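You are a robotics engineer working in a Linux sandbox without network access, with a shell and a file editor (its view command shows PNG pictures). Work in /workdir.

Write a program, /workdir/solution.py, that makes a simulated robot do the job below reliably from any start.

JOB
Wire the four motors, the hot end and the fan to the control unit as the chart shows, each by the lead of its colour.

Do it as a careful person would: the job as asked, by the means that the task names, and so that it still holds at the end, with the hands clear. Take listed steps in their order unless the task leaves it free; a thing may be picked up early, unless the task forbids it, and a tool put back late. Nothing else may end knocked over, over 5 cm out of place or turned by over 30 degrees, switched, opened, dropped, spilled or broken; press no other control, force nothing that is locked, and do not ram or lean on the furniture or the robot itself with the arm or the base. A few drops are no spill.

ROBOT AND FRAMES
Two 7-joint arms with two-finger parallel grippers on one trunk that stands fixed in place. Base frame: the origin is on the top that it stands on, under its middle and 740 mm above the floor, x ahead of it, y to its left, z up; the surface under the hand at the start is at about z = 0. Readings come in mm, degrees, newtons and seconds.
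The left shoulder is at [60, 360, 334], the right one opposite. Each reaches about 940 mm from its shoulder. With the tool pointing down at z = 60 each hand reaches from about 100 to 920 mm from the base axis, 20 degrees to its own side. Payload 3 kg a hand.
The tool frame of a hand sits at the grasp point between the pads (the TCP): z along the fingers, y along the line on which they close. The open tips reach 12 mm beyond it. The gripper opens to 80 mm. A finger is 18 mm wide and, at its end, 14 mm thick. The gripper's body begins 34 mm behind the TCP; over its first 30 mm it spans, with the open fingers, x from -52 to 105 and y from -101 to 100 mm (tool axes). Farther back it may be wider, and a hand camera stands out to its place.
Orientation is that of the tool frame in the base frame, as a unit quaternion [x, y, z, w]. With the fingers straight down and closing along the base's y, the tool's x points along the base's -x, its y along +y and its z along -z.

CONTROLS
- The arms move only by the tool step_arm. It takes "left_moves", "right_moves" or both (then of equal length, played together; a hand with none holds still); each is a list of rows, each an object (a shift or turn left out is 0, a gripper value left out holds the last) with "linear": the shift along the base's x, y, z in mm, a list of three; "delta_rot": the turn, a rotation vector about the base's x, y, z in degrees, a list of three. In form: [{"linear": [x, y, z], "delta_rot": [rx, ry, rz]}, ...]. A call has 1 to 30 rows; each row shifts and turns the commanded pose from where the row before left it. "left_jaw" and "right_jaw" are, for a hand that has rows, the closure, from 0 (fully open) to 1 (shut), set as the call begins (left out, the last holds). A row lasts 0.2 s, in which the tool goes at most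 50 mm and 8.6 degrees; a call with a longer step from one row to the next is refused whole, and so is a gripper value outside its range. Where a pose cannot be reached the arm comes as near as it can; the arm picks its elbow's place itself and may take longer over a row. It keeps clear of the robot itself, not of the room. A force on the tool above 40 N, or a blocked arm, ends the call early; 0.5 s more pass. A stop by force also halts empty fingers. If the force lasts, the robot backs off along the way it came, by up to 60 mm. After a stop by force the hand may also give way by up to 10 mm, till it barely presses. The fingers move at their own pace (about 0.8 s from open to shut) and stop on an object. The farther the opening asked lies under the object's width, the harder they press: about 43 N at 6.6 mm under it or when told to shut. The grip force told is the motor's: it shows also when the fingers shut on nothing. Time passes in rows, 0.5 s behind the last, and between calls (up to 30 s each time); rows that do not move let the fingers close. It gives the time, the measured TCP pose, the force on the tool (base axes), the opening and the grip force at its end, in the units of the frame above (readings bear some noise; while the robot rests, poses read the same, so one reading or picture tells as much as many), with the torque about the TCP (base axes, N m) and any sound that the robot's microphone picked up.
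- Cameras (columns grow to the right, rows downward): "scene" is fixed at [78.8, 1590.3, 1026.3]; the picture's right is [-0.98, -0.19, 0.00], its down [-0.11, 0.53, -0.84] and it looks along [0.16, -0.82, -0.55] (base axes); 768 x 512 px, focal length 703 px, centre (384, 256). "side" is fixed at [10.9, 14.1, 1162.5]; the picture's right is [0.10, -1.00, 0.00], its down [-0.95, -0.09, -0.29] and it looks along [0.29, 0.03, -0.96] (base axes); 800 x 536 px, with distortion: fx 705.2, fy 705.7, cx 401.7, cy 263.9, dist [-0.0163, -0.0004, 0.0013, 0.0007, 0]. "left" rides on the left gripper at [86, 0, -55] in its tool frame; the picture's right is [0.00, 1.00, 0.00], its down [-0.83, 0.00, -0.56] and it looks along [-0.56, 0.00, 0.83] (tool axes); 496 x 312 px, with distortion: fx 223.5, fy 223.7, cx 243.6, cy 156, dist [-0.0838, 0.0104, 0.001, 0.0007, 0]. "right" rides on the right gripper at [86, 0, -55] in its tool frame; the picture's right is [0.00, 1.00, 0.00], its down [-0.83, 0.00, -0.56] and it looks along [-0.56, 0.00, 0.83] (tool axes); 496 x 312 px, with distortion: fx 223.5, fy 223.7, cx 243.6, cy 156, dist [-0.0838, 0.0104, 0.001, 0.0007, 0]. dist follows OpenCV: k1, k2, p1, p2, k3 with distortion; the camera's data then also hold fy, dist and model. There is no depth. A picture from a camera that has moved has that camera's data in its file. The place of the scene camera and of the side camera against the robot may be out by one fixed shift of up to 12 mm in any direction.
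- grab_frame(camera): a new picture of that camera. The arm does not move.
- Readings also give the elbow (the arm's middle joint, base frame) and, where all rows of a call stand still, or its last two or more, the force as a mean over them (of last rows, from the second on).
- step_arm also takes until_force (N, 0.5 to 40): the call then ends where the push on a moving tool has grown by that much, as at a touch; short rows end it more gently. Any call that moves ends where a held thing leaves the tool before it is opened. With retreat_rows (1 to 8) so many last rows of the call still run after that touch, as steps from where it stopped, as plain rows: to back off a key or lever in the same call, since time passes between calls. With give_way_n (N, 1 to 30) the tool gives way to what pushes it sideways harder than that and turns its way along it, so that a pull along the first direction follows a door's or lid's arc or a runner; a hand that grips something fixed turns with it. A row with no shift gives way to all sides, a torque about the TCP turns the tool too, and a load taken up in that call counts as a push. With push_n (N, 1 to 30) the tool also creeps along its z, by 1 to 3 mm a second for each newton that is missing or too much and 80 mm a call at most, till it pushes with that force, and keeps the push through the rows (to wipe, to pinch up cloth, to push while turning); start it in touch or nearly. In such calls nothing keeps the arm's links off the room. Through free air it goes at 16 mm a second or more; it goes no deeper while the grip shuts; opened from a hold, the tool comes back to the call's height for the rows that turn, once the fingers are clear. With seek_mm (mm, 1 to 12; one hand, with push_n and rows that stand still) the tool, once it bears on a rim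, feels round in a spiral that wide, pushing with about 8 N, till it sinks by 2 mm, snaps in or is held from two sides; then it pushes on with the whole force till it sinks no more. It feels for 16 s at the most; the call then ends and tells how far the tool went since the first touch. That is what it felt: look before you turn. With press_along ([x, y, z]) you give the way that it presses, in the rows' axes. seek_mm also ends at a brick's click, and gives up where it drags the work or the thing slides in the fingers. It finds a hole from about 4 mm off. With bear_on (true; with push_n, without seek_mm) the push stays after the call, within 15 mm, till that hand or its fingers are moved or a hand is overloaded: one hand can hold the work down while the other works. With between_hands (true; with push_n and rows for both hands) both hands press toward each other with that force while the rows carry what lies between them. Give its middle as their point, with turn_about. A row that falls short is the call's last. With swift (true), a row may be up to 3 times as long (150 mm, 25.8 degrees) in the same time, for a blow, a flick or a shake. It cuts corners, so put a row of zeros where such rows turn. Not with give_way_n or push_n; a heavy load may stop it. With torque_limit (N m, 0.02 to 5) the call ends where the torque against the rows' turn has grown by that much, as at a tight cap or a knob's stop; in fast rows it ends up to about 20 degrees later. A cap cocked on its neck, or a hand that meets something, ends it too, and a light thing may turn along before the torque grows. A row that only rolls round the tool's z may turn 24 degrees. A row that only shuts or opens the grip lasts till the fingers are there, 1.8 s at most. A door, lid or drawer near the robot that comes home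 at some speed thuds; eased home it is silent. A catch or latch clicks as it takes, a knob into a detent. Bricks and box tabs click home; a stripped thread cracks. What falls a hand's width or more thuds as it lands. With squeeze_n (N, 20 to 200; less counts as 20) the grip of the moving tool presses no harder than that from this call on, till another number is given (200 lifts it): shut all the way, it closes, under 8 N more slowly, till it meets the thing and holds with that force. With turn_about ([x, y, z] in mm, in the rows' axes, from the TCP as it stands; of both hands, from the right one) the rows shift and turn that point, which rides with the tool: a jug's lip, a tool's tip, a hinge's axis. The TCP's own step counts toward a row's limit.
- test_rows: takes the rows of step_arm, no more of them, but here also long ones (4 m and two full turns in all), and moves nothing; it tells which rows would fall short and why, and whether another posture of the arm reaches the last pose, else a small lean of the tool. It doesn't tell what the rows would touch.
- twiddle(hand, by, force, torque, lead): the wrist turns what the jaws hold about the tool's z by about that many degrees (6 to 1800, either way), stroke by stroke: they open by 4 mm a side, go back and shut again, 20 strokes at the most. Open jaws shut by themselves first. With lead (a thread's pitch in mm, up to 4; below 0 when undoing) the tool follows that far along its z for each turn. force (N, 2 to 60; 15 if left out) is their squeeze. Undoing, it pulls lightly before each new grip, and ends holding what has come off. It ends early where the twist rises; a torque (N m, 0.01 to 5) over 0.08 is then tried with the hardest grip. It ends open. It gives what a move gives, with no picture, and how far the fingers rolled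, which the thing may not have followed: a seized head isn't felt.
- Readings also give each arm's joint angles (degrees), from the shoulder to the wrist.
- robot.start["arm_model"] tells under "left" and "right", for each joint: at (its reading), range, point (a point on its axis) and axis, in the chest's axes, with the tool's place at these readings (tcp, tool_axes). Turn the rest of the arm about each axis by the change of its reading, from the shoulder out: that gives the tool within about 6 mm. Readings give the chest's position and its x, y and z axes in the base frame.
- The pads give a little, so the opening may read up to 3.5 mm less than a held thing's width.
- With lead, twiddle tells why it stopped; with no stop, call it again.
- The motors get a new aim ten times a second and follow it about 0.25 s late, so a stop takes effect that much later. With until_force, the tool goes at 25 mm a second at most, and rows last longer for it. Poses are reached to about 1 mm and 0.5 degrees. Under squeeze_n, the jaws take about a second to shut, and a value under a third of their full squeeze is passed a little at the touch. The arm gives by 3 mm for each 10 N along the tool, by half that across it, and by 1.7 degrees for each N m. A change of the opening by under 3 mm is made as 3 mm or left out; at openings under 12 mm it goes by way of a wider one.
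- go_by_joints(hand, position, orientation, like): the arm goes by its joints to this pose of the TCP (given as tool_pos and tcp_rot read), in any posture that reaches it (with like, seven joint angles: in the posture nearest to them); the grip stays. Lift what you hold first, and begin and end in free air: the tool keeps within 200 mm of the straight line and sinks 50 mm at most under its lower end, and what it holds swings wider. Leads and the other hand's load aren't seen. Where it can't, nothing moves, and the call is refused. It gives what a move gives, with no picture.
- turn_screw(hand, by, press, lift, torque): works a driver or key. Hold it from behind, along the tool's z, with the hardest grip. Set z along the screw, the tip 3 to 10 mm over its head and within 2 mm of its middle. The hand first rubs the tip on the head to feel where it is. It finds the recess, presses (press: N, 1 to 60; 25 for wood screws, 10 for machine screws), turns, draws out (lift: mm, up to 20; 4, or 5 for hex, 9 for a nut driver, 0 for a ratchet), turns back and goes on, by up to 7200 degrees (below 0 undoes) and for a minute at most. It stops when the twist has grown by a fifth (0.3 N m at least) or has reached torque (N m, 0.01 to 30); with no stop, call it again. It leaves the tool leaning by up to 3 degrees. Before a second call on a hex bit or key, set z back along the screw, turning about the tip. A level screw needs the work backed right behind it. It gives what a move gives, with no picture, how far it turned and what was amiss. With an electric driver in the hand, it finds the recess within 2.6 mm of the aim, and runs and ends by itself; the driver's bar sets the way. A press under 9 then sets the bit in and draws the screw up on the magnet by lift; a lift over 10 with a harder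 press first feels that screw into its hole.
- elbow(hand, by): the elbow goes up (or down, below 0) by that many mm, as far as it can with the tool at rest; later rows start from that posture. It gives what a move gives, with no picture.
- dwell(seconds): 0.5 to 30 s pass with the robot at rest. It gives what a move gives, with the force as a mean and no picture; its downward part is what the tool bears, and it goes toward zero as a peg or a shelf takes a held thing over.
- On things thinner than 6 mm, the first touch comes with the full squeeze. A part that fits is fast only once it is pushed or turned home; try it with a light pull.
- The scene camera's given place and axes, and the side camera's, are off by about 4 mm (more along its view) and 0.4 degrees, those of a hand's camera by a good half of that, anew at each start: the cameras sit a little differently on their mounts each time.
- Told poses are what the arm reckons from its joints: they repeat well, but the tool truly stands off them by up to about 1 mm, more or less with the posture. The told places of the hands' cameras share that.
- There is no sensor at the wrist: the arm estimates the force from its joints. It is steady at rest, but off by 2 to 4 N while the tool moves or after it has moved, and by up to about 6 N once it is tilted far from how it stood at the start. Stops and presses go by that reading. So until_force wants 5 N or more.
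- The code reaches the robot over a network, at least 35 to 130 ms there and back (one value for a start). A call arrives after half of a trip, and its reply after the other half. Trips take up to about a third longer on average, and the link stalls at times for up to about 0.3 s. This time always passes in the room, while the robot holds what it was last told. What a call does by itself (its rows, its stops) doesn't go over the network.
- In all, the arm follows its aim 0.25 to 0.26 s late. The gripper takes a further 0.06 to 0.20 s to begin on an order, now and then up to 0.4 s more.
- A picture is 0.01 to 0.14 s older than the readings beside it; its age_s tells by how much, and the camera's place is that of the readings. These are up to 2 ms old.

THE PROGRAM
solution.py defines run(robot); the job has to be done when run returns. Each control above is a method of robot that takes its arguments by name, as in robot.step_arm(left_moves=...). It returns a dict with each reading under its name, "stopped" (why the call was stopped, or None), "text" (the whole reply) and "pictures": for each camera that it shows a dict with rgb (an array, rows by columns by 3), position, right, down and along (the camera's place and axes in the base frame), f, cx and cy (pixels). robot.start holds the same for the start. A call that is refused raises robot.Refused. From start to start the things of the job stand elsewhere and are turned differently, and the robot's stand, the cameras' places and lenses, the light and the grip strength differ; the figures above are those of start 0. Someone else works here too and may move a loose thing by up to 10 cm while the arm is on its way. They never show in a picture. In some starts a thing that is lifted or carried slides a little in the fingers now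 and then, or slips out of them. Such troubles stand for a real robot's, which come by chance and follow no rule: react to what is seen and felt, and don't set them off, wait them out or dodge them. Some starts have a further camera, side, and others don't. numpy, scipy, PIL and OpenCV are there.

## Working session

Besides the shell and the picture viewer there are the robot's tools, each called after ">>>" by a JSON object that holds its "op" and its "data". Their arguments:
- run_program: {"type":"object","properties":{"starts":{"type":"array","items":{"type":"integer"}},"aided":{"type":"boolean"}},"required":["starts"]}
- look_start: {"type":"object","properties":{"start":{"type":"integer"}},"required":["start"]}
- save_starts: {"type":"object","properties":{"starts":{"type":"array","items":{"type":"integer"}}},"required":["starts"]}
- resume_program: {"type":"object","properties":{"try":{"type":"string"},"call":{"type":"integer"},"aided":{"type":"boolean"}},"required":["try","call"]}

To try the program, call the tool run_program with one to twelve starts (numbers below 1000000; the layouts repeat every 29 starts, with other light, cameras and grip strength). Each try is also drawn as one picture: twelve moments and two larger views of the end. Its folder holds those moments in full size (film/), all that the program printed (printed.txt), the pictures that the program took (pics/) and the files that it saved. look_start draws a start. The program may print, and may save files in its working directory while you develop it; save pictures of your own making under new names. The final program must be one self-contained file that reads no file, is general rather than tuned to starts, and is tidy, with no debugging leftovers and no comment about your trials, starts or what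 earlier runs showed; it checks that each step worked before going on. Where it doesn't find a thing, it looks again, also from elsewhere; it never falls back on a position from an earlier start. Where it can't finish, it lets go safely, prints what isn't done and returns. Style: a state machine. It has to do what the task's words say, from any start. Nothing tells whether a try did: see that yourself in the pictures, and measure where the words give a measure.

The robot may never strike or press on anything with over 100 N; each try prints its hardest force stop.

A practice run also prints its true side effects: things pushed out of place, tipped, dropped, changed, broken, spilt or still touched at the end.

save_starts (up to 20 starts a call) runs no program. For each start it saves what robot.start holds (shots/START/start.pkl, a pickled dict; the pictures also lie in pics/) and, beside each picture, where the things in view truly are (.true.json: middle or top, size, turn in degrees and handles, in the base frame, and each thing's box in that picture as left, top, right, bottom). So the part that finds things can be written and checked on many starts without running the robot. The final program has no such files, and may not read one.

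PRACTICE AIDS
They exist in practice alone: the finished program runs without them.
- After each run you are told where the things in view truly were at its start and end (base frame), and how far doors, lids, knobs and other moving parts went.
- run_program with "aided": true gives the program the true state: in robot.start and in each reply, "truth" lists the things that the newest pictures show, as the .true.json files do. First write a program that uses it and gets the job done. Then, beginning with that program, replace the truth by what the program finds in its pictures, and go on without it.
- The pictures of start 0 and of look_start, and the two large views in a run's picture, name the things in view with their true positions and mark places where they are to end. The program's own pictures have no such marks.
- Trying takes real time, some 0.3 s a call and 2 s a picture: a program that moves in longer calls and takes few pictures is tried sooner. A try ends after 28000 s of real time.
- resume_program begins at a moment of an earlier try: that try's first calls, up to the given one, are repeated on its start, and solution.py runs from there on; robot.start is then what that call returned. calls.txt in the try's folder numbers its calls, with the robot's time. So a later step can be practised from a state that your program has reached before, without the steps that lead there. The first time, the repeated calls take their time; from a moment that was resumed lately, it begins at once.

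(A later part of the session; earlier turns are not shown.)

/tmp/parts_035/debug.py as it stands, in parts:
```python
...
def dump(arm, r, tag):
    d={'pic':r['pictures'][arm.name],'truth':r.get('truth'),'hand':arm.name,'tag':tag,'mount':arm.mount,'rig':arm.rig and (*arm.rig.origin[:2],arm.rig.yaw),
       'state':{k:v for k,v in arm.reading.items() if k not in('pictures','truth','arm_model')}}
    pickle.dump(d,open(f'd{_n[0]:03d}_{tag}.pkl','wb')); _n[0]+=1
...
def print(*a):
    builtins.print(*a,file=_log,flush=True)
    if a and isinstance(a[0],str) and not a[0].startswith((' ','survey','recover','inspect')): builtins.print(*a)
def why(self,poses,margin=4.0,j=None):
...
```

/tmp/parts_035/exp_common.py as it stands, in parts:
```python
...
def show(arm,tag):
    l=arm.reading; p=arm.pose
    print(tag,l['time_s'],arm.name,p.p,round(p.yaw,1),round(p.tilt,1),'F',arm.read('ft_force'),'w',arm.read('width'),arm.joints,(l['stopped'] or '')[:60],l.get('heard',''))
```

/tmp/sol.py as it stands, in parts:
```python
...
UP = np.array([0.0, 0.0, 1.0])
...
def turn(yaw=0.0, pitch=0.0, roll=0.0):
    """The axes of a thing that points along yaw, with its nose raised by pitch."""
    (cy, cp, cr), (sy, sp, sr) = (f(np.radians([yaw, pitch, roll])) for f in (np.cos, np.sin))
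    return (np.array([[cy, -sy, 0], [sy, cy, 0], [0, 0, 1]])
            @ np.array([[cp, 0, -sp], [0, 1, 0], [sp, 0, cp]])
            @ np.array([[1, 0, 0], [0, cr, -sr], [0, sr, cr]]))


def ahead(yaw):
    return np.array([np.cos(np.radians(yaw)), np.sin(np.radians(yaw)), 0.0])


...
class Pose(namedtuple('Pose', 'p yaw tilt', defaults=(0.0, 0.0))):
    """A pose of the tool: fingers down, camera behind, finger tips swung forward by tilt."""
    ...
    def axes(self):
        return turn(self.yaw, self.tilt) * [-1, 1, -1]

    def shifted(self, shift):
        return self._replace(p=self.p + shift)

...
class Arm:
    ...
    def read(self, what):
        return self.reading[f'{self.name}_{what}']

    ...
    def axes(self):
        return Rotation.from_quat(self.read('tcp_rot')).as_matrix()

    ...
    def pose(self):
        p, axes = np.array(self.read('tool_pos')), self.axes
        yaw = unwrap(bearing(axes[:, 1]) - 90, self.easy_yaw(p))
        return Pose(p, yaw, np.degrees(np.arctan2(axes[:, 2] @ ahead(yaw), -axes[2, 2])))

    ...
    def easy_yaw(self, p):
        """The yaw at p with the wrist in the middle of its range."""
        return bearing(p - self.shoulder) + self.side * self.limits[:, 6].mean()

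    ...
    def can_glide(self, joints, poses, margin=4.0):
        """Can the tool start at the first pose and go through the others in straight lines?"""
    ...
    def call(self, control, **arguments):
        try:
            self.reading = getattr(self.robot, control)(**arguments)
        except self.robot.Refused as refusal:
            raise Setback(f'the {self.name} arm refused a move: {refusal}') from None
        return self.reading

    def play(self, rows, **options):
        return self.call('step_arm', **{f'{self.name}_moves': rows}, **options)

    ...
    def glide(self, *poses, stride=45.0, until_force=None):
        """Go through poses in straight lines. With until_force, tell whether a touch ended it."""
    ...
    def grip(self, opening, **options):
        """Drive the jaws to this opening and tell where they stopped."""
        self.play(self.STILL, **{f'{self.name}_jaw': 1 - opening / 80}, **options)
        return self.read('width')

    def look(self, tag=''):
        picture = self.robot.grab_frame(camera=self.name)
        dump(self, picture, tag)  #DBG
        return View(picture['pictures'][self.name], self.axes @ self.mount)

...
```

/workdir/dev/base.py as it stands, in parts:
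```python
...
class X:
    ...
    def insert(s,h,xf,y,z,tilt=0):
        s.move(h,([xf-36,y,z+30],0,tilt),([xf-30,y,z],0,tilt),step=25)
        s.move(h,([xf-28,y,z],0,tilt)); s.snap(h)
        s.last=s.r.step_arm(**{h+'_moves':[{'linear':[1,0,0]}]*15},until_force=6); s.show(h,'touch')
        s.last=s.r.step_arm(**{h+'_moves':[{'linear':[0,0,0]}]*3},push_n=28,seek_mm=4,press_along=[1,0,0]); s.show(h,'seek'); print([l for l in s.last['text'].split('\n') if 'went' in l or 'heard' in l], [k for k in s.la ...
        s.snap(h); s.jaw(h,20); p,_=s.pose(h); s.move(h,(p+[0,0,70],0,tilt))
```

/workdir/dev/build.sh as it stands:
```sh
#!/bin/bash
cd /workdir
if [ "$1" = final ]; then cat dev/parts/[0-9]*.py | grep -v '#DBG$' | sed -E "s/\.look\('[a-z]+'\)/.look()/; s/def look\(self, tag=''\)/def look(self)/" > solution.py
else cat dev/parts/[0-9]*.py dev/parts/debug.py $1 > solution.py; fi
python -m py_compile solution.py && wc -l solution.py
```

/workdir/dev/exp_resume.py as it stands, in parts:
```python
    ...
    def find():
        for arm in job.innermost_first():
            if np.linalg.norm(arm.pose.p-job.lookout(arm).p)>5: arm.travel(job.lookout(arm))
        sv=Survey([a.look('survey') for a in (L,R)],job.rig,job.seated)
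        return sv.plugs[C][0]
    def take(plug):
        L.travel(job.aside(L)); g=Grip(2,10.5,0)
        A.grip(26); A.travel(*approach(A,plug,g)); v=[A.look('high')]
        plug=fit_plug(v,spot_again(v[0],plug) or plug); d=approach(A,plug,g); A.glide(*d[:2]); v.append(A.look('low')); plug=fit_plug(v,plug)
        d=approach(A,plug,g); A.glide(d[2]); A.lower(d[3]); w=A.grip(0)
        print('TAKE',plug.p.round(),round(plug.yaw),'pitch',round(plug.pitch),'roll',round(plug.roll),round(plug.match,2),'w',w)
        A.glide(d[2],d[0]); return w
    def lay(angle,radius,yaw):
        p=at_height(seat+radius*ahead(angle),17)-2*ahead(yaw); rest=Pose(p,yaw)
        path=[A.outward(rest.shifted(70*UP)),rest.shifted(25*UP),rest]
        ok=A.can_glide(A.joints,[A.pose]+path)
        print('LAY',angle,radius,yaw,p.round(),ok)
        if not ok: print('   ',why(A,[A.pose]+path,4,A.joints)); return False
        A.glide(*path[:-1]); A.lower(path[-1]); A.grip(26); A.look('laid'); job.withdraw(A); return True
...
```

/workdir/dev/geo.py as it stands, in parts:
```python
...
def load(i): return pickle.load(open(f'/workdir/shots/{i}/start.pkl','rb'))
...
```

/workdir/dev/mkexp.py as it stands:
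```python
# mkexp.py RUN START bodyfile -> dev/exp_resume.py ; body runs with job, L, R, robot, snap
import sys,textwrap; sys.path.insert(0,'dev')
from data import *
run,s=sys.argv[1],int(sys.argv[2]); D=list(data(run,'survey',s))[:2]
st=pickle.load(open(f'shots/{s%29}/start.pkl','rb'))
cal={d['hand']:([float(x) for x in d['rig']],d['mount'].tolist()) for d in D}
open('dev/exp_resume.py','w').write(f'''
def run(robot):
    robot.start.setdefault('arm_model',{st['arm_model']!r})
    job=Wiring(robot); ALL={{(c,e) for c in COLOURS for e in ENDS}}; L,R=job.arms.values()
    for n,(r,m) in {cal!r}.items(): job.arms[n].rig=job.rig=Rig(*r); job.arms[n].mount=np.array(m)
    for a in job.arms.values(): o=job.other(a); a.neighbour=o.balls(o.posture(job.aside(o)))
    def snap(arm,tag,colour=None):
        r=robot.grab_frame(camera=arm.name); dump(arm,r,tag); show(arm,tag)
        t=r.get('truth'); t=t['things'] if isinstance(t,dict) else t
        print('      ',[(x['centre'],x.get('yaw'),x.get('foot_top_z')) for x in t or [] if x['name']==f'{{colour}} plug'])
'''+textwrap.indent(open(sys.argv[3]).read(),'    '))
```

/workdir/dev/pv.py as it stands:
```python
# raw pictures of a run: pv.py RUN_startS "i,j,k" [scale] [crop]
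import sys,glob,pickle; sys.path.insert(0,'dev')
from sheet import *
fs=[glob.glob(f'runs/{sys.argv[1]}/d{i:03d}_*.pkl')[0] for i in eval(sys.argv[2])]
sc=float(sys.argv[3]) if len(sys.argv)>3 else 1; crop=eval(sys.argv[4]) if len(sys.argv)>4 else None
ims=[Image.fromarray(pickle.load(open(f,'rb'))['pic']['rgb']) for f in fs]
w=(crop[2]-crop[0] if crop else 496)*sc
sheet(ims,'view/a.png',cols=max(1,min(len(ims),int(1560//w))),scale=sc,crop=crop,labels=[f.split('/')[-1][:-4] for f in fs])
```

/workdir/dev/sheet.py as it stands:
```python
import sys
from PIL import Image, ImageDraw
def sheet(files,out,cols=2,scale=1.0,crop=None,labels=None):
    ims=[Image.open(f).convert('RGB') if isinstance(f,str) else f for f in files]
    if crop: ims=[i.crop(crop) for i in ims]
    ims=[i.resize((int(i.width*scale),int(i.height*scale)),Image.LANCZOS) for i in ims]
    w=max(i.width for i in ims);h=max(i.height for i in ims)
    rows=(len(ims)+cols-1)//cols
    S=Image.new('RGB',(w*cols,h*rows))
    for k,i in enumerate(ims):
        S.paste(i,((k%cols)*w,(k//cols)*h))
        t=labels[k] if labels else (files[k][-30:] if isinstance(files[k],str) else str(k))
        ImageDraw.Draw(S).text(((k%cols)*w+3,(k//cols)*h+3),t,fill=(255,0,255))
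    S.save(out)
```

>>> {"op": "resume_program", "data": {"try": "041_start339", "call": 111, "aided": true}}

```text
start 339: the program ran to its end; ended at 262 s after 50 calls; force stops 0; side effects: rig purple lead b is still touched; picture: runs/042_start339/film.png
truly, at the start (base frame, mm): red lead middle [302.0, 361.0, 3.0]; red plug middle [234.0, 191.0, 6.0], turned 158.0 degrees; red plug middle [369.0, 531.0, 6.0], turned -22.0 degrees; green lead middle [371.0, 225.0, 3.0]; green plug middle [396.0, 46.0, 6.0], turned -177.0 degrees; green plug middle [302.0, 391.0, 6.0], turned 31.0 degrees; blue lead middle [351.0, 237.0, 4.0]; blue plug middle [316.0, 59.0, 6.0], turned 171.0 degrees; blue plug middle [365.0, 418.0, 6.0], turned 5.0 degrees; yellow lead middle [223.0, -228.0, 3.0]; yellow plug middle [239.0, -410.0, 6.0], turned -175.0 degrees; yellow plug middle [208.0, -46.0, 6.0], turned 5.0 degrees; orange lead middle [289.0, -220.0, 3.0]; orange plug middle [279.0, -403.0, 6.0], turned 177.0 degrees; orange plug middle [299.0, -37.0, 6.0], turned -3.0 degrees; purple lead middle [440.0, -210.0, 3.0]
truly, at the end (base frame, mm): red lead middle [302.0, 361.0, 3.0]; red plug middle [234.0, 191.0, 6.0], turned 158.0 degrees; red plug middle [369.0, 531.0, 6.0], turned -22.0 degrees; green lead middle [318.0, 217.0, 3.0]; green plug middle [286.0, 39.0, 6.0], turned 173.0 degrees; green plug middle [302.0, 391.0, 6.0], turned 31.0 degrees; blue lead middle [315.0, 233.0, 4.0]; blue plug middle [270.0, 57.0, 6.0], turned 173.0 degrees; blue plug middle [365.0, 408.0, 6.0], turned -10.0 degrees; yellow lead middle [223.0, -228.0, 3.0]; yellow plug middle [239.0, -410.0, 6.0], turned -175.0 degrees; yellow plug middle [208.0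, -46.0, 6.0], turned 5.0 degrees; orange lead middle [388.0, -137.0, 19.0]; orange plug middle [454.0, -9.0, 36.0], turned -88.0 degrees; orange plug middle [454.0, -270.0, 36.0], turned -90.0 degrees; purple lead middle [304.0, -54.0, 57.0]
TAKE [248.  86.   8.] 165 pitch -1 roll 0 0.57 w 10.4
LAY 135 335 105 [218. 124.  17.] True
TAKE [213. 123.   8.] 121 pitch 1 roll 0 0.54 w 10.4
LAY 150 330 135 [170.  53.  17.] False
LAY 163 310 165 [160. -21.  17.] True
TAKE [152. -18.   8.] -161 pitch 1 roll -1 0.58 w 10.4
LAY 115 300 120 [329. 159.  17.] False
LAY 140 330 120 [203. 100.  17.] False
```

```bash
cd /workdir; cat runs/042_start339/log.txt | cut -c1-200; ls runs/042_start339 | tr '\n' ' '; python dev/pv.py 042_start339 "1,2,3,4,6,7,9,11,12" 1
```

```text
TAKE [248.  86.   8.] 165 pitch -1 roll 0 0.57 w 10.4
LAY 135 335 105 [218. 124.  17.] True
TAKE [213. 123.   8.] 121 pitch 1 roll 0 0.54 w 10.4
LAY 150 330 135 [170.  53.  17.] False
    ('hit', array([-294.,   14.,   87.]), 135, 0, array([-365., -269.,  631.]), array([ 71.,  10.,   4., 151.,  -2.,  19., -59.]))
LAY 163 310 165 [160. -21.  17.] True
TAKE [152. -18.   8.] -161 pitch 1 roll -1 0.58 w 10.4
LAY 115 300 120 [329. 159.  17.] False
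    ('hit', array([-311.,  -57.,  129.]), 199, 1, array([-397., -357.,  658.]), array([  70.,   -7.,    4.,  164.,    4.,   24., -127.]))
LAY 140 330 120 [203. 100.  17.] False
    ('hit', array([-311.,  -57.,  129.]), 199, 1, array([-397., -357.,  658.]), array([  70.,   -7.,    4.,  164.,    4.,   24., -127.]))
calls.txt d000_survey.pkl d001_survey.pkl d002_high.pkl d003_low.pkl d004_laid.pkl d005_survey.pkl d006_survey.pkl d007_high.pkl d008_low.pkl d009_laid.pkl d010_survey.pkl d011_survey.pkl d012_high.pkl d013_low.pkl film film.png log.txt pics printed.txt solution.py 
```

View /workdir/view/a.png

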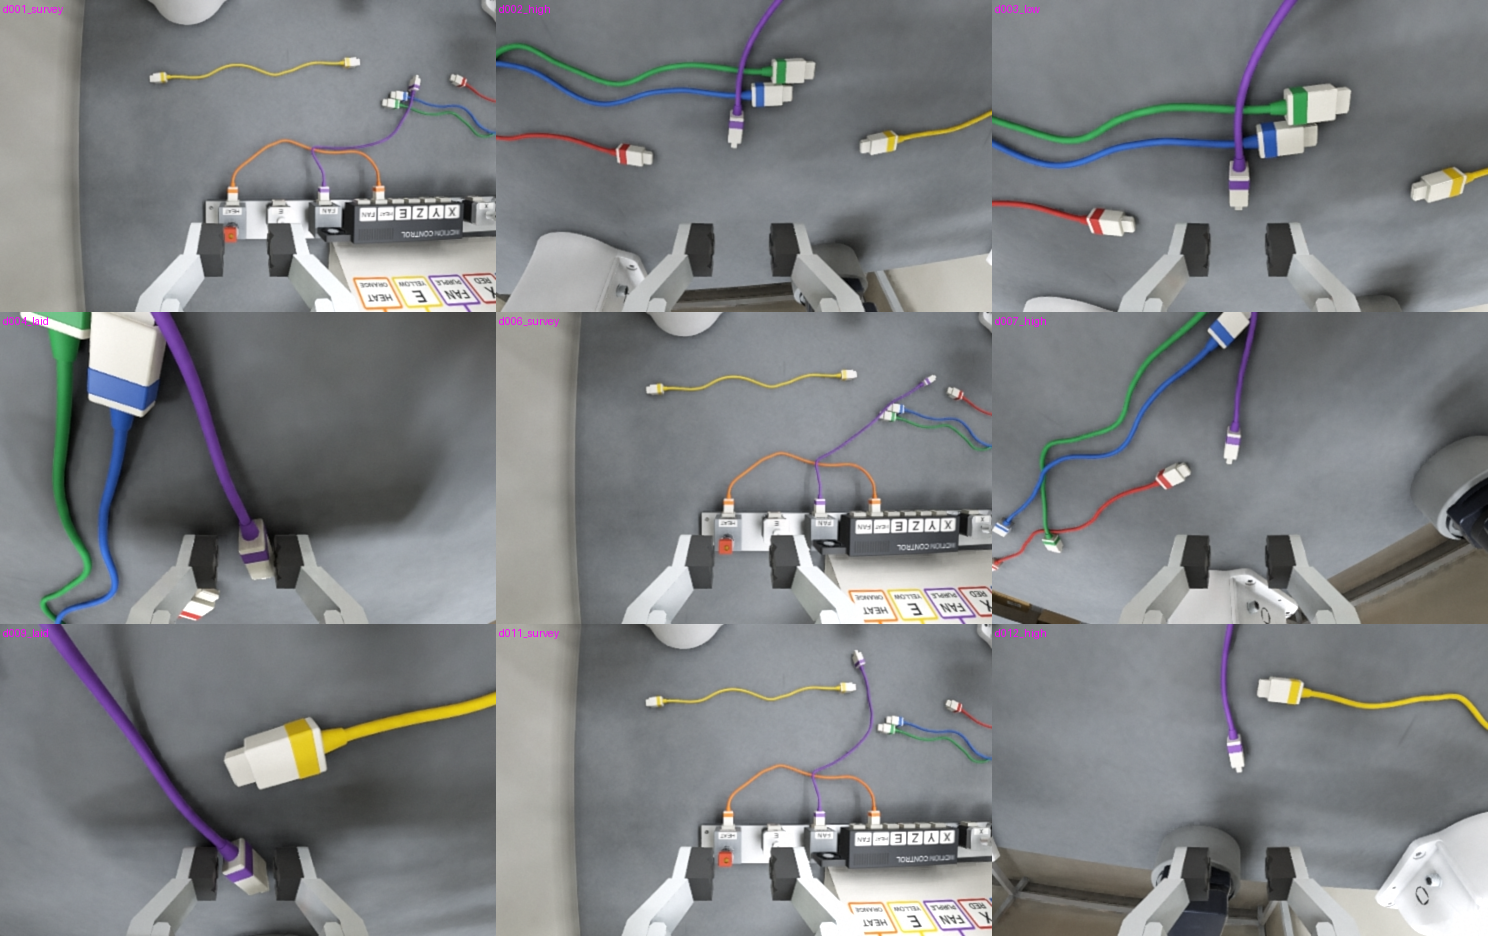

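```bash
cd /workdir; python - <<'E'
s=open('/tmp/body.py').read()
head=s[:s.index('todo=')]
open('/tmp/head.py','w').write(head)
open('/tmp/body.py','w').write(head+'''
def wind(by):
    top=Pose(seat+np.array([-95.,40,250]),A.pose.yaw)
    mid=A.easy_yaw(top.p); print('easy',mid,A.limits[:,6])
    A.glide(top,stride=30); show(A,'top'); A.look('top')
    far=top._replace(yaw=mid+by)
    print('ok',A.can_glide(A.joints,[A.pose,far]))
    A.glide(far); A.call('dwell',seconds=1); show(A,'wound'); A.look('wound')
    r=robot.grab_frame(camera='scene'); dump(A,{'pictures':{'right':r['pictures']['scene']}},'scene')
    A.glide(top._replace(yaw=100)); A.look('back')
take(find())
for by in (-160,160):
    try:
        wind(by)
        if lay(130,325,105): take(find())
    except Setback as e: print('SB',e); break
''')
E
python dev/mkexp.py 041 339 /tmp/body.py && dev/build.sh dev/exp_resume.py
```

```text
1497 solution.py
```

>>> {"op": "resume_program", "data": {"try": "041_start339", "call": 111, "aided": true}}

```text
start 339: the program ran to its end; ended at 288 s after 67 calls; force stops 0; side effects: rig purple lead b is still touched; picture: runs/043_start339/film.png
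truly, at the start (base frame, mm): red lead middle [302.0, 361.0, 3.0]; red plug middle [234.0, 191.0, 6.0], turned 158.0 degrees; red plug middle [369.0, 531.0, 6.0], turned -22.0 degrees; green lead middle [371.0, 225.0, 3.0]; green plug middle [396.0, 46.0, 6.0], turned -177.0 degrees; green plug middle [302.0, 391.0, 6.0], turned 31.0 degrees; blue lead middle [351.0, 237.0, 4.0]; blue plug middle [316.0, 59.0, 6.0], turned 171.0 degrees; blue plug middle [365.0, 418.0, 6.0], turned 5.0 degrees; yellow lead middle [223.0, -228.0, 3.0]; yellow plug middle [239.0, -410.0, 6.0], turned -175.0 degrees; yellow plug middle [208.0, -46.0, 6.0], turned 5.0 degrees; orange lead middle [289.0, -220.0, 3.0]; orange plug middle [279.0, -403.0, 6.0], turned 177.0 degrees; orange plug middle [299.0, -37.0, 6.0], turned -3.0 degrees; purple lead middle [440.0, -210.0, 3.0]
truly, at the end (base frame, mm): red lead middle [302.0, 361.0, 3.0]; red plug middle [234.0, 191.0, 6.0], turned 158.0 degrees; red plug middle [369.0, 531.0, 6.0], turned -22.0 degrees; green lead middle [319.0, 217.0, 3.0]; green plug middle [287.0, 38.0, 6.0], turned 171.0 degrees; green plug middle [302.0, 391.0, 6.0], turned 31.0 degrees; blue lead middle [317.0, 231.0, 4.0]; blue plug middle [271.0, 55.0, 6.0], turned 171.0 degrees; blue plug middle [365.0, 408.0, 6.0], turned -11.0 degrees; yellow lead middle [223.0, -228.0, 3.0]; yellow plug middle [239.0, -410.0, 6.0], turned -175.0 degrees; yellow plug middle [208.0, -46.0, 6.0], turned 5.0 degrees; orange lead middle [386.0, -137.0, 23.0]; orange plug middle [454.0, -9.0, 36.0], turned -88.0 degrees; orange plug middle [454.0, -270.0, 36.0], turned -91.0 degrees; purple lead middle [340.0, -2.0, 66.0]
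TAKE [248.  86.   8.] 165 pitch -1 roll 0 0.57 w 10.4
easy 88.99557823146736 [-209.  119.]
ok True
LAY 130 325 105 [246. 136.  17.] True
TAKE [253. 143.  12.] 130 pitch -11 roll 17 0.45 w 10.4
easy 88.99557823146736 [-209.  119.]
ok True
LAY 130 325 105 [246. 136.  17.] True
TAKE [248. 139.  10.] 125 pitch -10 roll 0 0.54 w 10.4
```

```bash
cd /workdir; ls runs/043_start339 | tr '\n' ' '; python dev/pv.py 043_start339 "4,5,7,8,10,12,13,14,16,17,19,21" 0.78
```

```text
calls.txt d000_survey.pkl d001_survey.pkl d002_high.pkl d003_low.pkl d004_top.pkl d005_wound.pkl d006_scene.pkl d007_back.pkl d008_laid.pkl d009_survey.pkl d010_survey.pkl d011_high.pkl d012_low.pkl d013_top.pkl d014_wound.pkl d015_scene.pkl d016_back.pkl d017_laid.pkl d018_survey.pkl d019_survey.pkl d020_high.pkl d021_low.pkl film film.png log.txt pics printed.txt solution.py 
```

View /workdir/view/a.png

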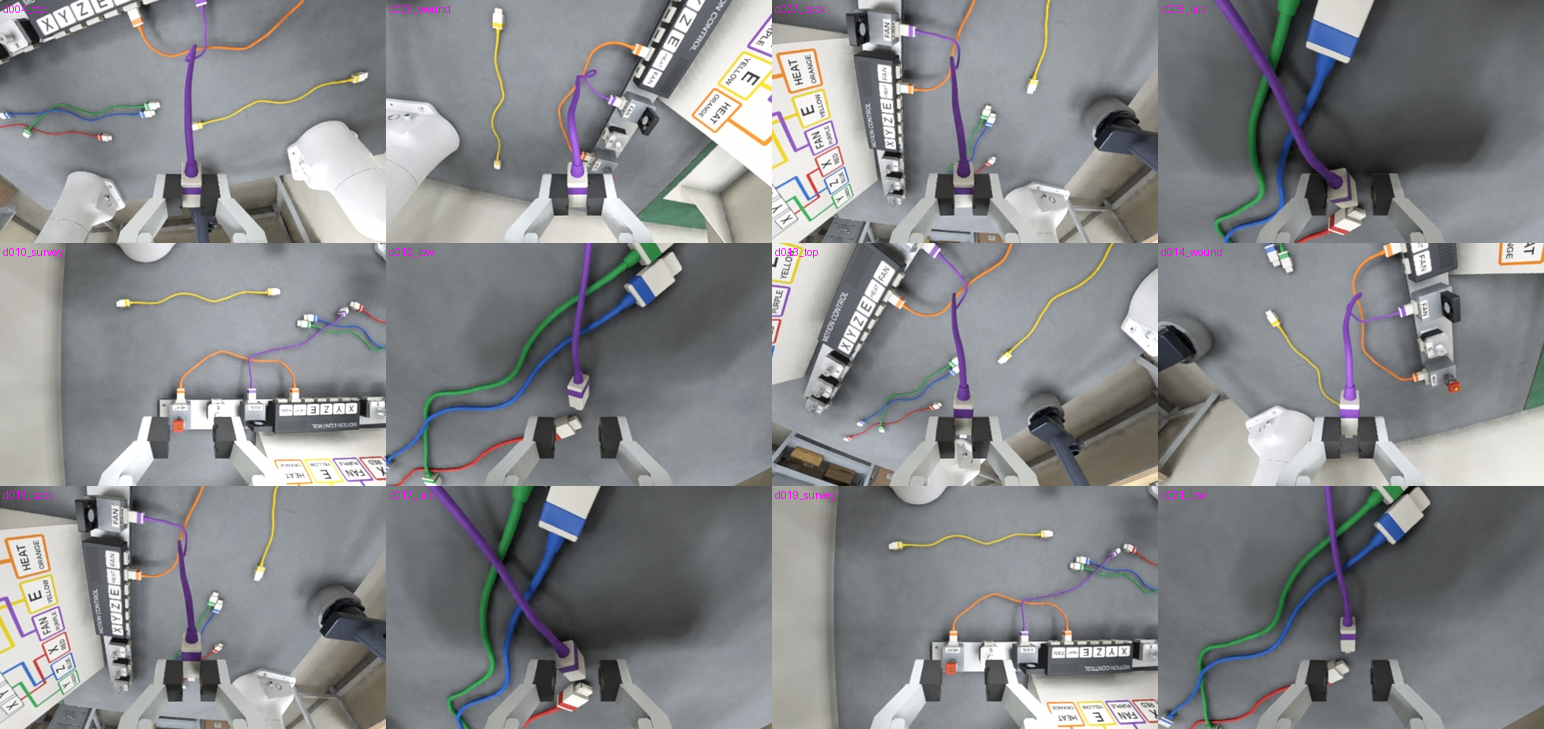

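```bash
cd /workdir; cat /tmp/head.py > /tmp/body.py; cat >> /tmp/body.py <<'E'
def roll(by):
    n=int(abs(by)/7.5)+1; ax=ahead(A.pose.yaw) if roll.ax is None else roll.ax; roll.ax=ax
    A.play([{'delta_rot':(ax*by/n).tolist()}]*n); print('rolled',by,A.read('tool_pos'),A.reading['stopped'],A.joints)
def air(by,over):
    roll.ax=None
    p=Pose(np.array([290.,135,150]),115); A.glide(p)
    roll(by+over); 
    if over: roll(-over)
    z=101*np.sin(np.radians(abs(by)))-34*np.cos(np.radians(by))+12
    A.play([{'linear':[0,0,(z-150)/10]}]*10,until_force=8); print('low',A.read('tool_pos'),A.reading['stopped'])
    A.look('rolled'); A.grip(30); A.look('open')
    back=-A.axes[:,2]*40
    A.play([{'linear':(back/3+[0,0,5]).tolist()}]*3); A.look('left'); A.play([{'linear':[0,0,30]}]*3); roll(-by)
w=take(find())
for by,over in ((70,0),(-70,0),(70,50),(-70,-50)):
    try:
        if w>13: break
        air(by,over); w=take(find())
    except Setback as e: print('SB',e); break
E
python dev/mkexp.py 041 339 /tmp/body.py && dev/build.sh dev/exp_resume.py
```

```text
1500 solution.py
```

>>> {"op": "resume_program", "data": {"try": "041_start339", "call": 111, "aided": true}}

```text
start 339: the program ran to its end; ended at 344 s after 110 calls; force stops 1, the hardest at 40 N; side effects: rig purple lead b is still touched; picture: runs/044_start339/film.png
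truly, at the start (base frame, mm): red lead middle [302.0, 361.0, 3.0]; red plug middle [234.0, 191.0, 6.0], turned 158.0 degrees; red plug middle [369.0, 531.0, 6.0], turned -22.0 degrees; green lead middle [371.0, 225.0, 3.0]; green plug middle [396.0, 46.0, 6.0], turned -177.0 degrees; green plug middle [302.0, 391.0, 6.0], turned 31.0 degrees; blue lead middle [351.0, 237.0, 4.0]; blue plug middle [316.0, 59.0, 6.0], turned 171.0 degrees; blue plug middle [365.0, 418.0, 6.0], turned 5.0 degrees; yellow lead middle [223.0, -228.0, 3.0]; yellow plug middle [239.0, -410.0, 6.0], turned -175.0 degrees; yellow plug middle [208.0, -46.0, 6.0], turned 5.0 degrees; orange lead middle [289.0, -220.0, 3.0]; orange plug middle [279.0, -403.0, 6.0], turned 177.0 degrees; orange plug middle [299.0, -37.0, 6.0], turned -3.0 degrees; purple lead middle [440.0, -210.0, 3.0]
truly, at the end (base frame, mm): red lead middle [302.0, 361.0, 3.0]; red plug middle [234.0, 191.0, 6.0], turned 158.0 degrees; red plug middle [369.0, 531.0, 6.0], turned -22.0 degrees; green lead middle [319.0, 217.0, 3.0]; green plug middle [286.0, 39.0, 6.0], turned 171.0 degrees; green plug middle [302.0, 391.0, 6.0], turned 31.0 degrees; blue lead middle [315.0, 233.0, 4.0]; blue plug middle [271.0, 57.0, 6.0], turned 174.0 degrees; blue plug middle [365.0, 408.0, 6.0], turned -11.0 degrees; yellow lead middle [223.0, -228.0, 3.0]; yellow plug middle [239.0, -410.0, 6.0], turned -175.0 degrees; yellow plug middle [208.0, -46.0, 6.0], turned 5.0 degrees; orange lead middle [387.0, -137.0, 21.0]; orange plug middle [454.0, -9.0, 36.0], turned -88.0 degrees; orange plug middle [454.0, -270.0, 36.0], turned -91.0 degrees; purple lead middle [367.0, 8.0, 61.0]
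TAKE [248.  86.   9.] 165 pitch -1 roll 0 0.58 w 10.4
rolled 70 [289.3, 135.9, 149.2] None [ 50.2  54.3   4.6  71.8  27.5 117.2 -62.3]
low [289.4, 135.2, 93.8] None
rolled -70 [324.2, 151.8, 212.6] None [ 64.1  13.   -1.4 120.4   0.3  46.4 -52.5]
TAKE [258. 139.   9.] 132 pitch -1 roll 7 0.54 w 10.4
rolled -70 [290.4, 135.2, 149.6] None [ 113.8   21.7  -37.5  137.5 -114.4   46.4   72.7]
low [289.9, 135.3, 94.3] None
rolled 70 [255.7, 119.6, 212.9] None [104.5   5.5 -36.8 132.2   5.   43.5 -50.7]
TAKE [303. 159.  12.] 133 pitch 5 roll 6 0.54 w 10.4
rolled 120 [290.6, 134.9, 152.8] stopped in row 16 (right hand): the force on the tool passed its limit at 40 N (the readings are from after the stop); the commanded pose is now the measured one [ 43.   80.9  15.9  42.1  41.2 145.1 -41.7]
rolled -50 [290.7, 135.4, 152.3] None [ 50.5  39.6   6.9  90.1  20.   95.  -64. ]
low [290.8, 135.3, 97.8] None
rolled -70 [318.7, 149.4, 228.1] None [ 65.3   6.7  -1.1 131.2 -26.3  29.3 -28.8]
TAKE [262. 144.   9.] 131 pitch -1 roll 4 0.55 w 10.4
rolled -120 [289.5, 134.9, 149.9] None [ 108.3   42.   -21.   132.8 -112.2   95.7   88.8]
rolled 50 [289.9, 135.0, 149.9] None [  95.4   16.   -22.5  136.9 -112.6   40.6   63.8]
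low [289.5, 135.1, 94.1] None
rolled 70 [257.9, 120.3, 218.9] None [ 86.8   7.5 -21.1 126.2  10.5  54.  -56. ]
TAKE [304. 161.  12.] 131 pitch 6 roll 6 0.54 w 10.4
```

```bash
cd /workdir; ls runs/044_start339 | tr '\n' ' '; python dev/pv.py 044_start339 "4,5,6,10,11,12,13,17,18,19,20,24,25,26,27,31" 0.78
```

```text
calls.txt d000_survey.pkl d001_survey.pkl d002_high.pkl d003_low.pkl d004_rolled.pkl d005_open.pkl d006_left.pkl d007_survey.pkl d008_survey.pkl d009_high.pkl d010_low.pkl d011_rolled.pkl d012_open.pkl d013_left.pkl d014_survey.pkl d015_survey.pkl d016_high.pkl d017_low.pkl d018_rolled.pkl d019_open.pkl d020_left.pkl d021_survey.pkl d022_survey.pkl d023_high.pkl d024_low.pkl d025_rolled.pkl d026_open.pkl d027_left.pkl d028_survey.pkl d029_survey.pkl d030_high.pkl d031_low.pkl film film.png log.txt pics printed.txt solution.py 
```

View /workdir/view/a.png

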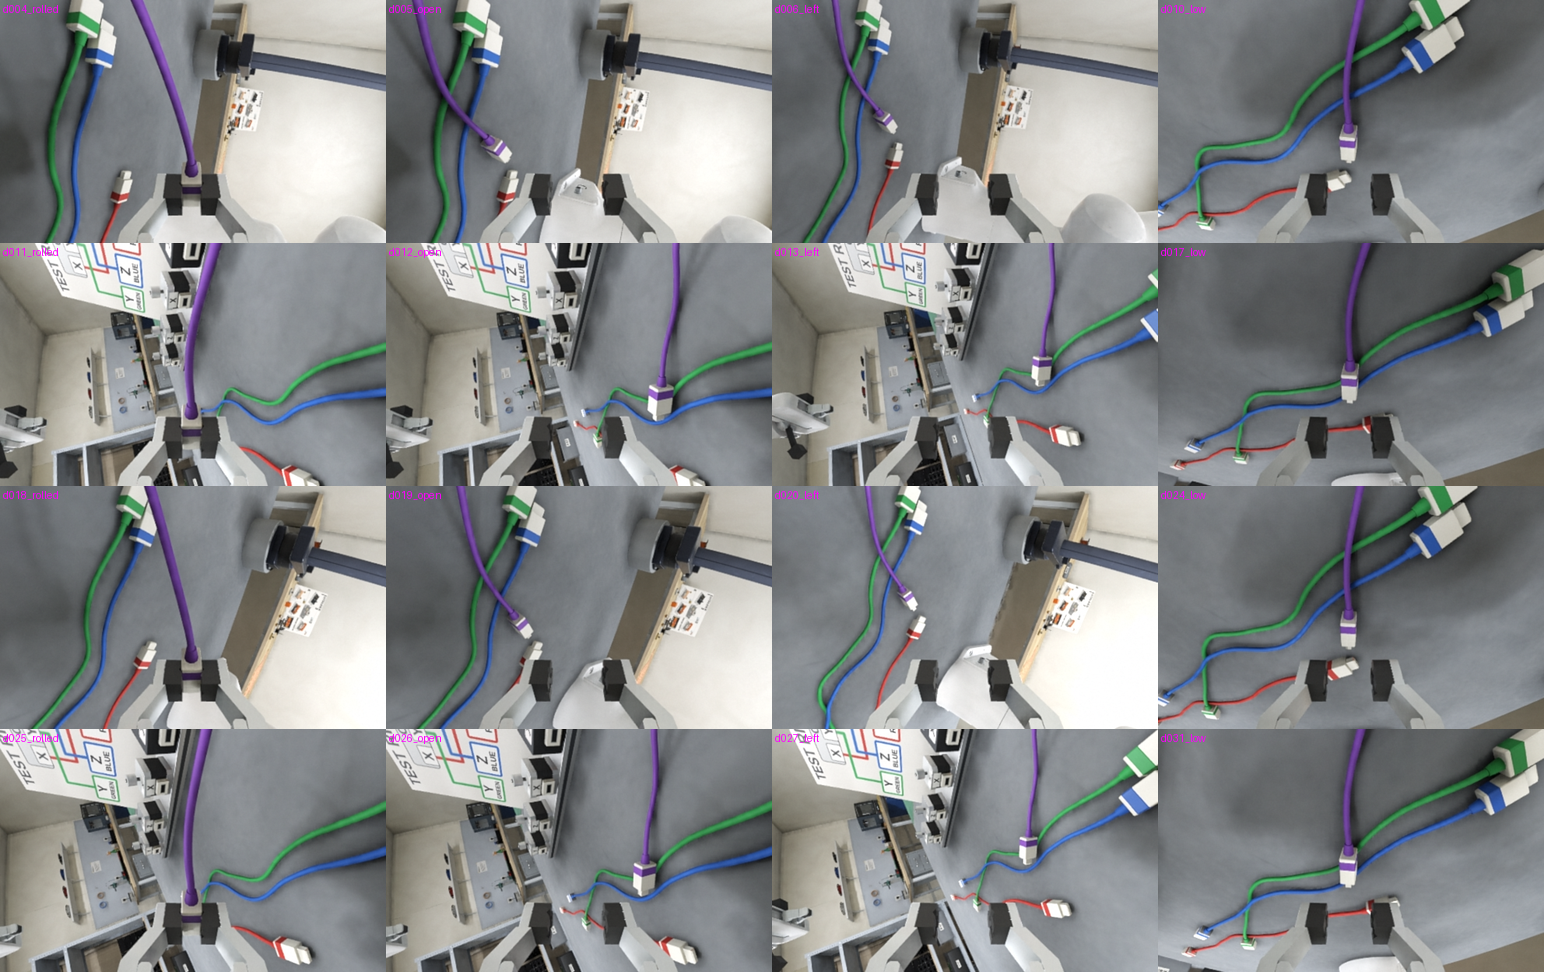

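```bash
cd /workdir; python - <<'E'
import sys,glob,pickle; sys.path.insert(0,'dev')
from sheet import *
ims=[];L=[]
for run,i,c in [('043',4,(190,0,330,110)),('043',5,(200,50,340,160)),('043',7,(150,10,290,120)),('043',13,(180,0,320,110)),('043',14,(210,30,350,140)),('043',16,(150,10,290,120)),('042',1,(260,100,400,210)),('042',11,(260,100,400,210))]:
    f=glob.glob(f'runs/{run}_start339/d{i:03d}_*.pkl')[0]
    ims.append(Image.fromarray(pickle.load(open(f,'rb'))['pic']['rgb']).crop(c).resize((385,302),Image.BICUBIC)); L.append(f'{run} {i}')
for i in (6,15):
    f=glob.glob(f'runs/043_start339/d{i:03d}_*.pkl')[0]
    ims.append(Image.fromarray(pickle.load(open(f,'rb'))['pic']['rgb']).crop((260,110,440,251)).resize((385,302),Image.BICUBIC)); L.append('scene')
for i in (26,27):
    f=glob.glob(f'runs/041_start339/d{i:03d}_*.pkl')[0]
    ims.append(Image.fromarray(pickle.load(open(f,'rb'))['pic']['rgb']).resize((385,242),Image.BICUBIC)); L.append(f[-12:])
ims=[im.crop((0,0,385,302)) for im in ims]
sheet(ims,'view/a.png',cols=4,labels=L)
E
```

```text
(no output)
```

View /workdir/view/a.png

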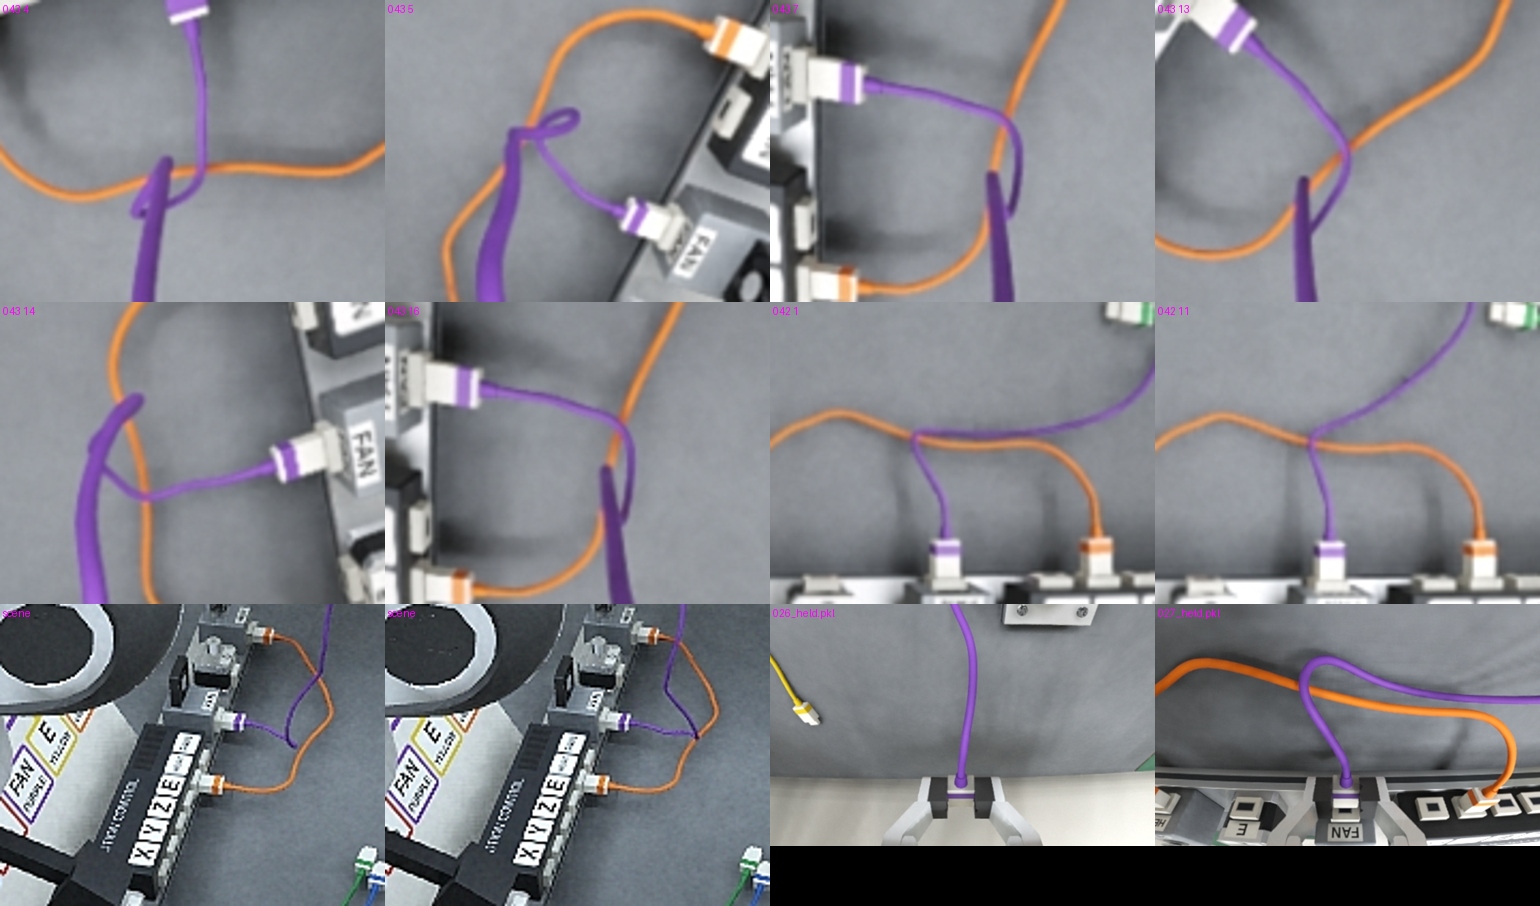

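```bash
cd /workdir; cat /tmp/head.py > /tmp/body.py; cat >> /tmp/body.py <<'E'
def stretch(force,wait):
    way=turn(140,25)@[1,0,0]
    near=Pose(seat+320*way+8*UP,140,15); far=near.shifted(110*way)
    print('ok',A.can_glide(A.joints,[A.pose,near,far]),why(A,[A.pose,near,far],4,A.joints))
    A.glide(near,stride=30); A.look('slack')
    hit=A.glide(far,stride=2,until_force=force); print('taut',hit,np.linalg.norm(A.pose.p-seat).round(),A.read('ft_force'),A.reading.get('heard'))
    A.call('dwell',seconds=wait); print(A.read('ft_force'),A.read('width'),A.reading.get('heard')); A.look('taut')
    A.glide(near); A.look('after')
w=take(find())
for force,wait in ((6,2),(10,20)):
    try:
        if w>13: break
        stretch(force,wait); lay(127,310,110); w=take(find())
    except Setback as e: print('SB',e); break
E
python dev/mkexp.py 041 339 /tmp/body.py && dev/build.sh dev/exp_resume.py
```

```text
1495 solution.py
```

>>> {"op": "resume_program", "data": {"try": "041_start339", "call": 111, "aided": true}}

```text
start 339: the program ran to its end; ended at 244 s after 38 calls; force stops 0; side effects: rig purple lead b is still touched; picture: runs/045_start339/film.png
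truly, at the start (base frame, mm): red lead middle [302.0, 361.0, 3.0]; red plug middle [234.0, 191.0, 6.0], turned 158.0 degrees; red plug middle [369.0, 531.0, 6.0], turned -22.0 degrees; green lead middle [371.0, 225.0, 3.0]; green plug middle [396.0, 46.0, 6.0], turned -177.0 degrees; green plug middle [302.0, 391.0, 6.0], turned 31.0 degrees; blue lead middle [351.0, 237.0, 4.0]; blue plug middle [316.0, 59.0, 6.0], turned 171.0 degrees; blue plug middle [365.0, 418.0, 6.0], turned 5.0 degrees; yellow lead middle [223.0, -228.0, 3.0]; yellow plug middle [239.0, -410.0, 6.0], turned -175.0 degrees; yellow plug middle [208.0, -46.0, 6.0], turned 5.0 degrees; orange lead middle [289.0, -220.0, 3.0]; orange plug middle [279.0, -403.0, 6.0], turned 177.0 degrees; orange plug middle [299.0, -37.0, 6.0], turned -3.0 degrees; purple lead middle [440.0, -210.0, 3.0]
truly, at the end (base frame, mm): red lead middle [302.0, 361.0, 3.0]; red plug middle [234.0, 191.0, 6.0], turned 158.0 degrees; red plug middle [369.0, 531.0, 6.0], turned -22.0 degrees; green lead middle [318.0, 217.0, 3.0]; green plug middle [286.0, 39.0, 6.0], turned 171.0 degrees; green plug middle [302.0, 391.0, 6.0], turned 31.0 degrees; blue lead middle [315.0, 233.0, 4.0]; blue plug middle [271.0, 57.0, 6.0], turned 174.0 degrees; blue plug middle [365.0, 408.0, 6.0], turned -11.0 degrees; yellow lead middle [223.0, -228.0, 3.0]; yellow plug middle [239.0, -410.0, 6.0], turned -175.0 degrees; yellow plug middle [208.0, -46.0, 6.0], turned 5.0 degrees; orange lead middle [386.0, -137.0, 23.0]; orange plug middle [454.0, -9.0, 36.0], turned -88.0 degrees; orange plug middle [454.0, -270.0, 36.0], turned -90.0 degrees; purple lead middle [336.0, -4.0, 63.0]
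TAKE [248.  86.   8.] 165 pitch -1 roll 1 0.58 w 10.4
ok True None
taut True 377.0 [2.9, -2.7, -2.7] None
LAY 127 310 110 [269. 135.  17.] True
TAKE [266. 151.   7.] 109 pitch 1 roll 4 0.39 w 17.4
```

```bash
cd /workdir; cat runs/045_start339/log.txt | cut -c1-200; ls runs/045_start339 | tr '\n' ' '; python dev/pv.py 045_start339 "4,5,6,7,9,11" 1
```

```text
TAKE [248.  86.   8.] 165 pitch -1 roll 1 0.58 w 10.4
ok True None
taut True 377.0 [2.9, -2.7, -2.7] None
[2.7, -2.7, -2.9] 10.4 None
LAY 127 310 110 [269. 135.  17.] True
TAKE [266. 151.   7.] 109 pitch 1 roll 4 0.39 w 17.4
calls.txt d000_survey.pkl d001_survey.pkl d002_high.pkl d003_low.pkl d004_slack.pkl d005_taut.pkl d006_after.pkl d007_laid.pkl d008_survey.pkl d009_survey.pkl d010_high.pkl d011_low.pkl film film.png log.txt pics printed.txt solution.py 
```

View /workdir/view/a.png

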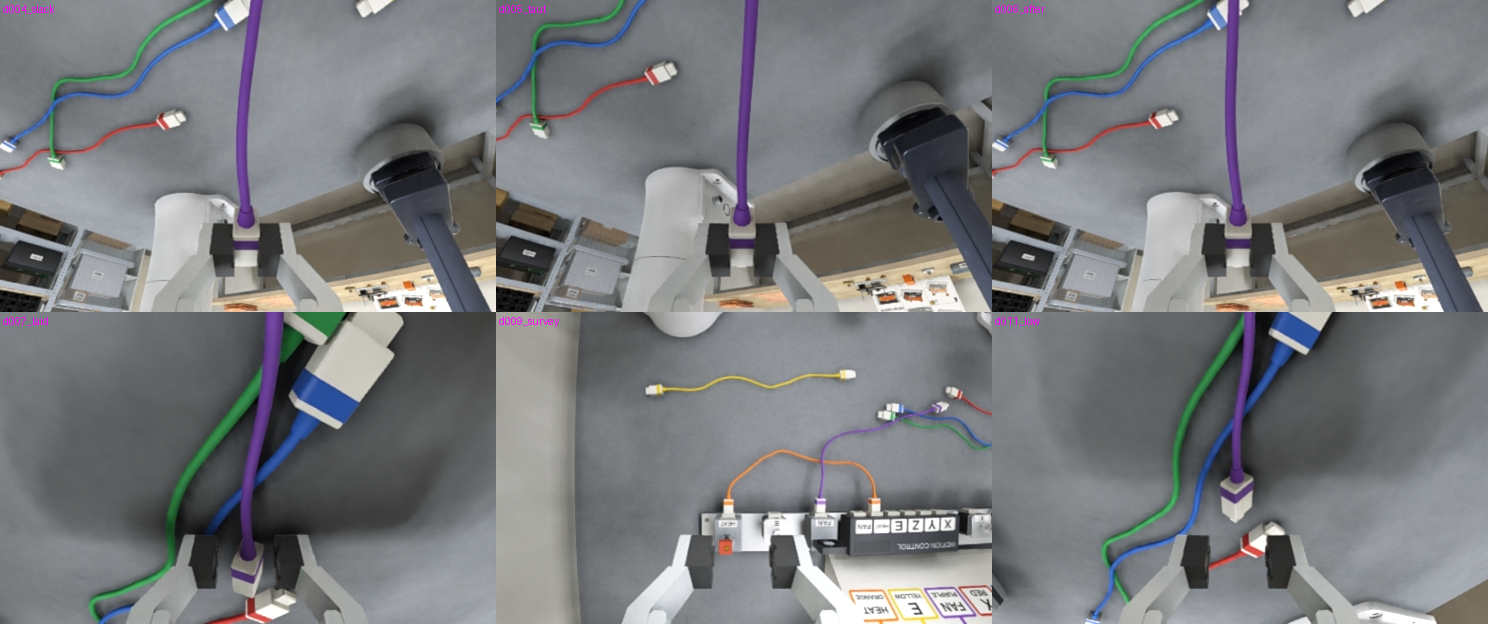

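```bash
cd /workdir; cat /tmp/head.py > /tmp/body.py; cat >> /tmp/body.py <<'E'
def stretch(force,wait):
    way=turn(140,25)@[1,0,0]
    near=Pose(seat+320*way+8*UP,140,15); far=near.shifted(110*way)
    A.glide(near,stride=30)
    hit=A.glide(far,stride=2,until_force=force); print('taut',hit,np.linalg.norm(A.pose.p-seat).round(),A.read('ft_force'),A.reading.get('heard'))
    A.call('dwell',seconds=wait); print('WAIT',A.read('ft_force'),A.read('width'),A.reading.get('heard'))
    A.glide(near)
w=take(find())
for force,wait,place in ((6,2,(110,310,100)),(9,2,(110,310,100)),(6,25,(110,310,100)),(12,2,(127,310,110))):
    try:
        if not 13.5<w<16: stretch(force,wait)
        lay(*place); w=take(find())
    except Setback as e: print('SB',e); break
E
python dev/mkexp.py 041 339 /tmp/body.py && dev/build.sh dev/exp_resume.py
```

```text
1494 solution.py
```

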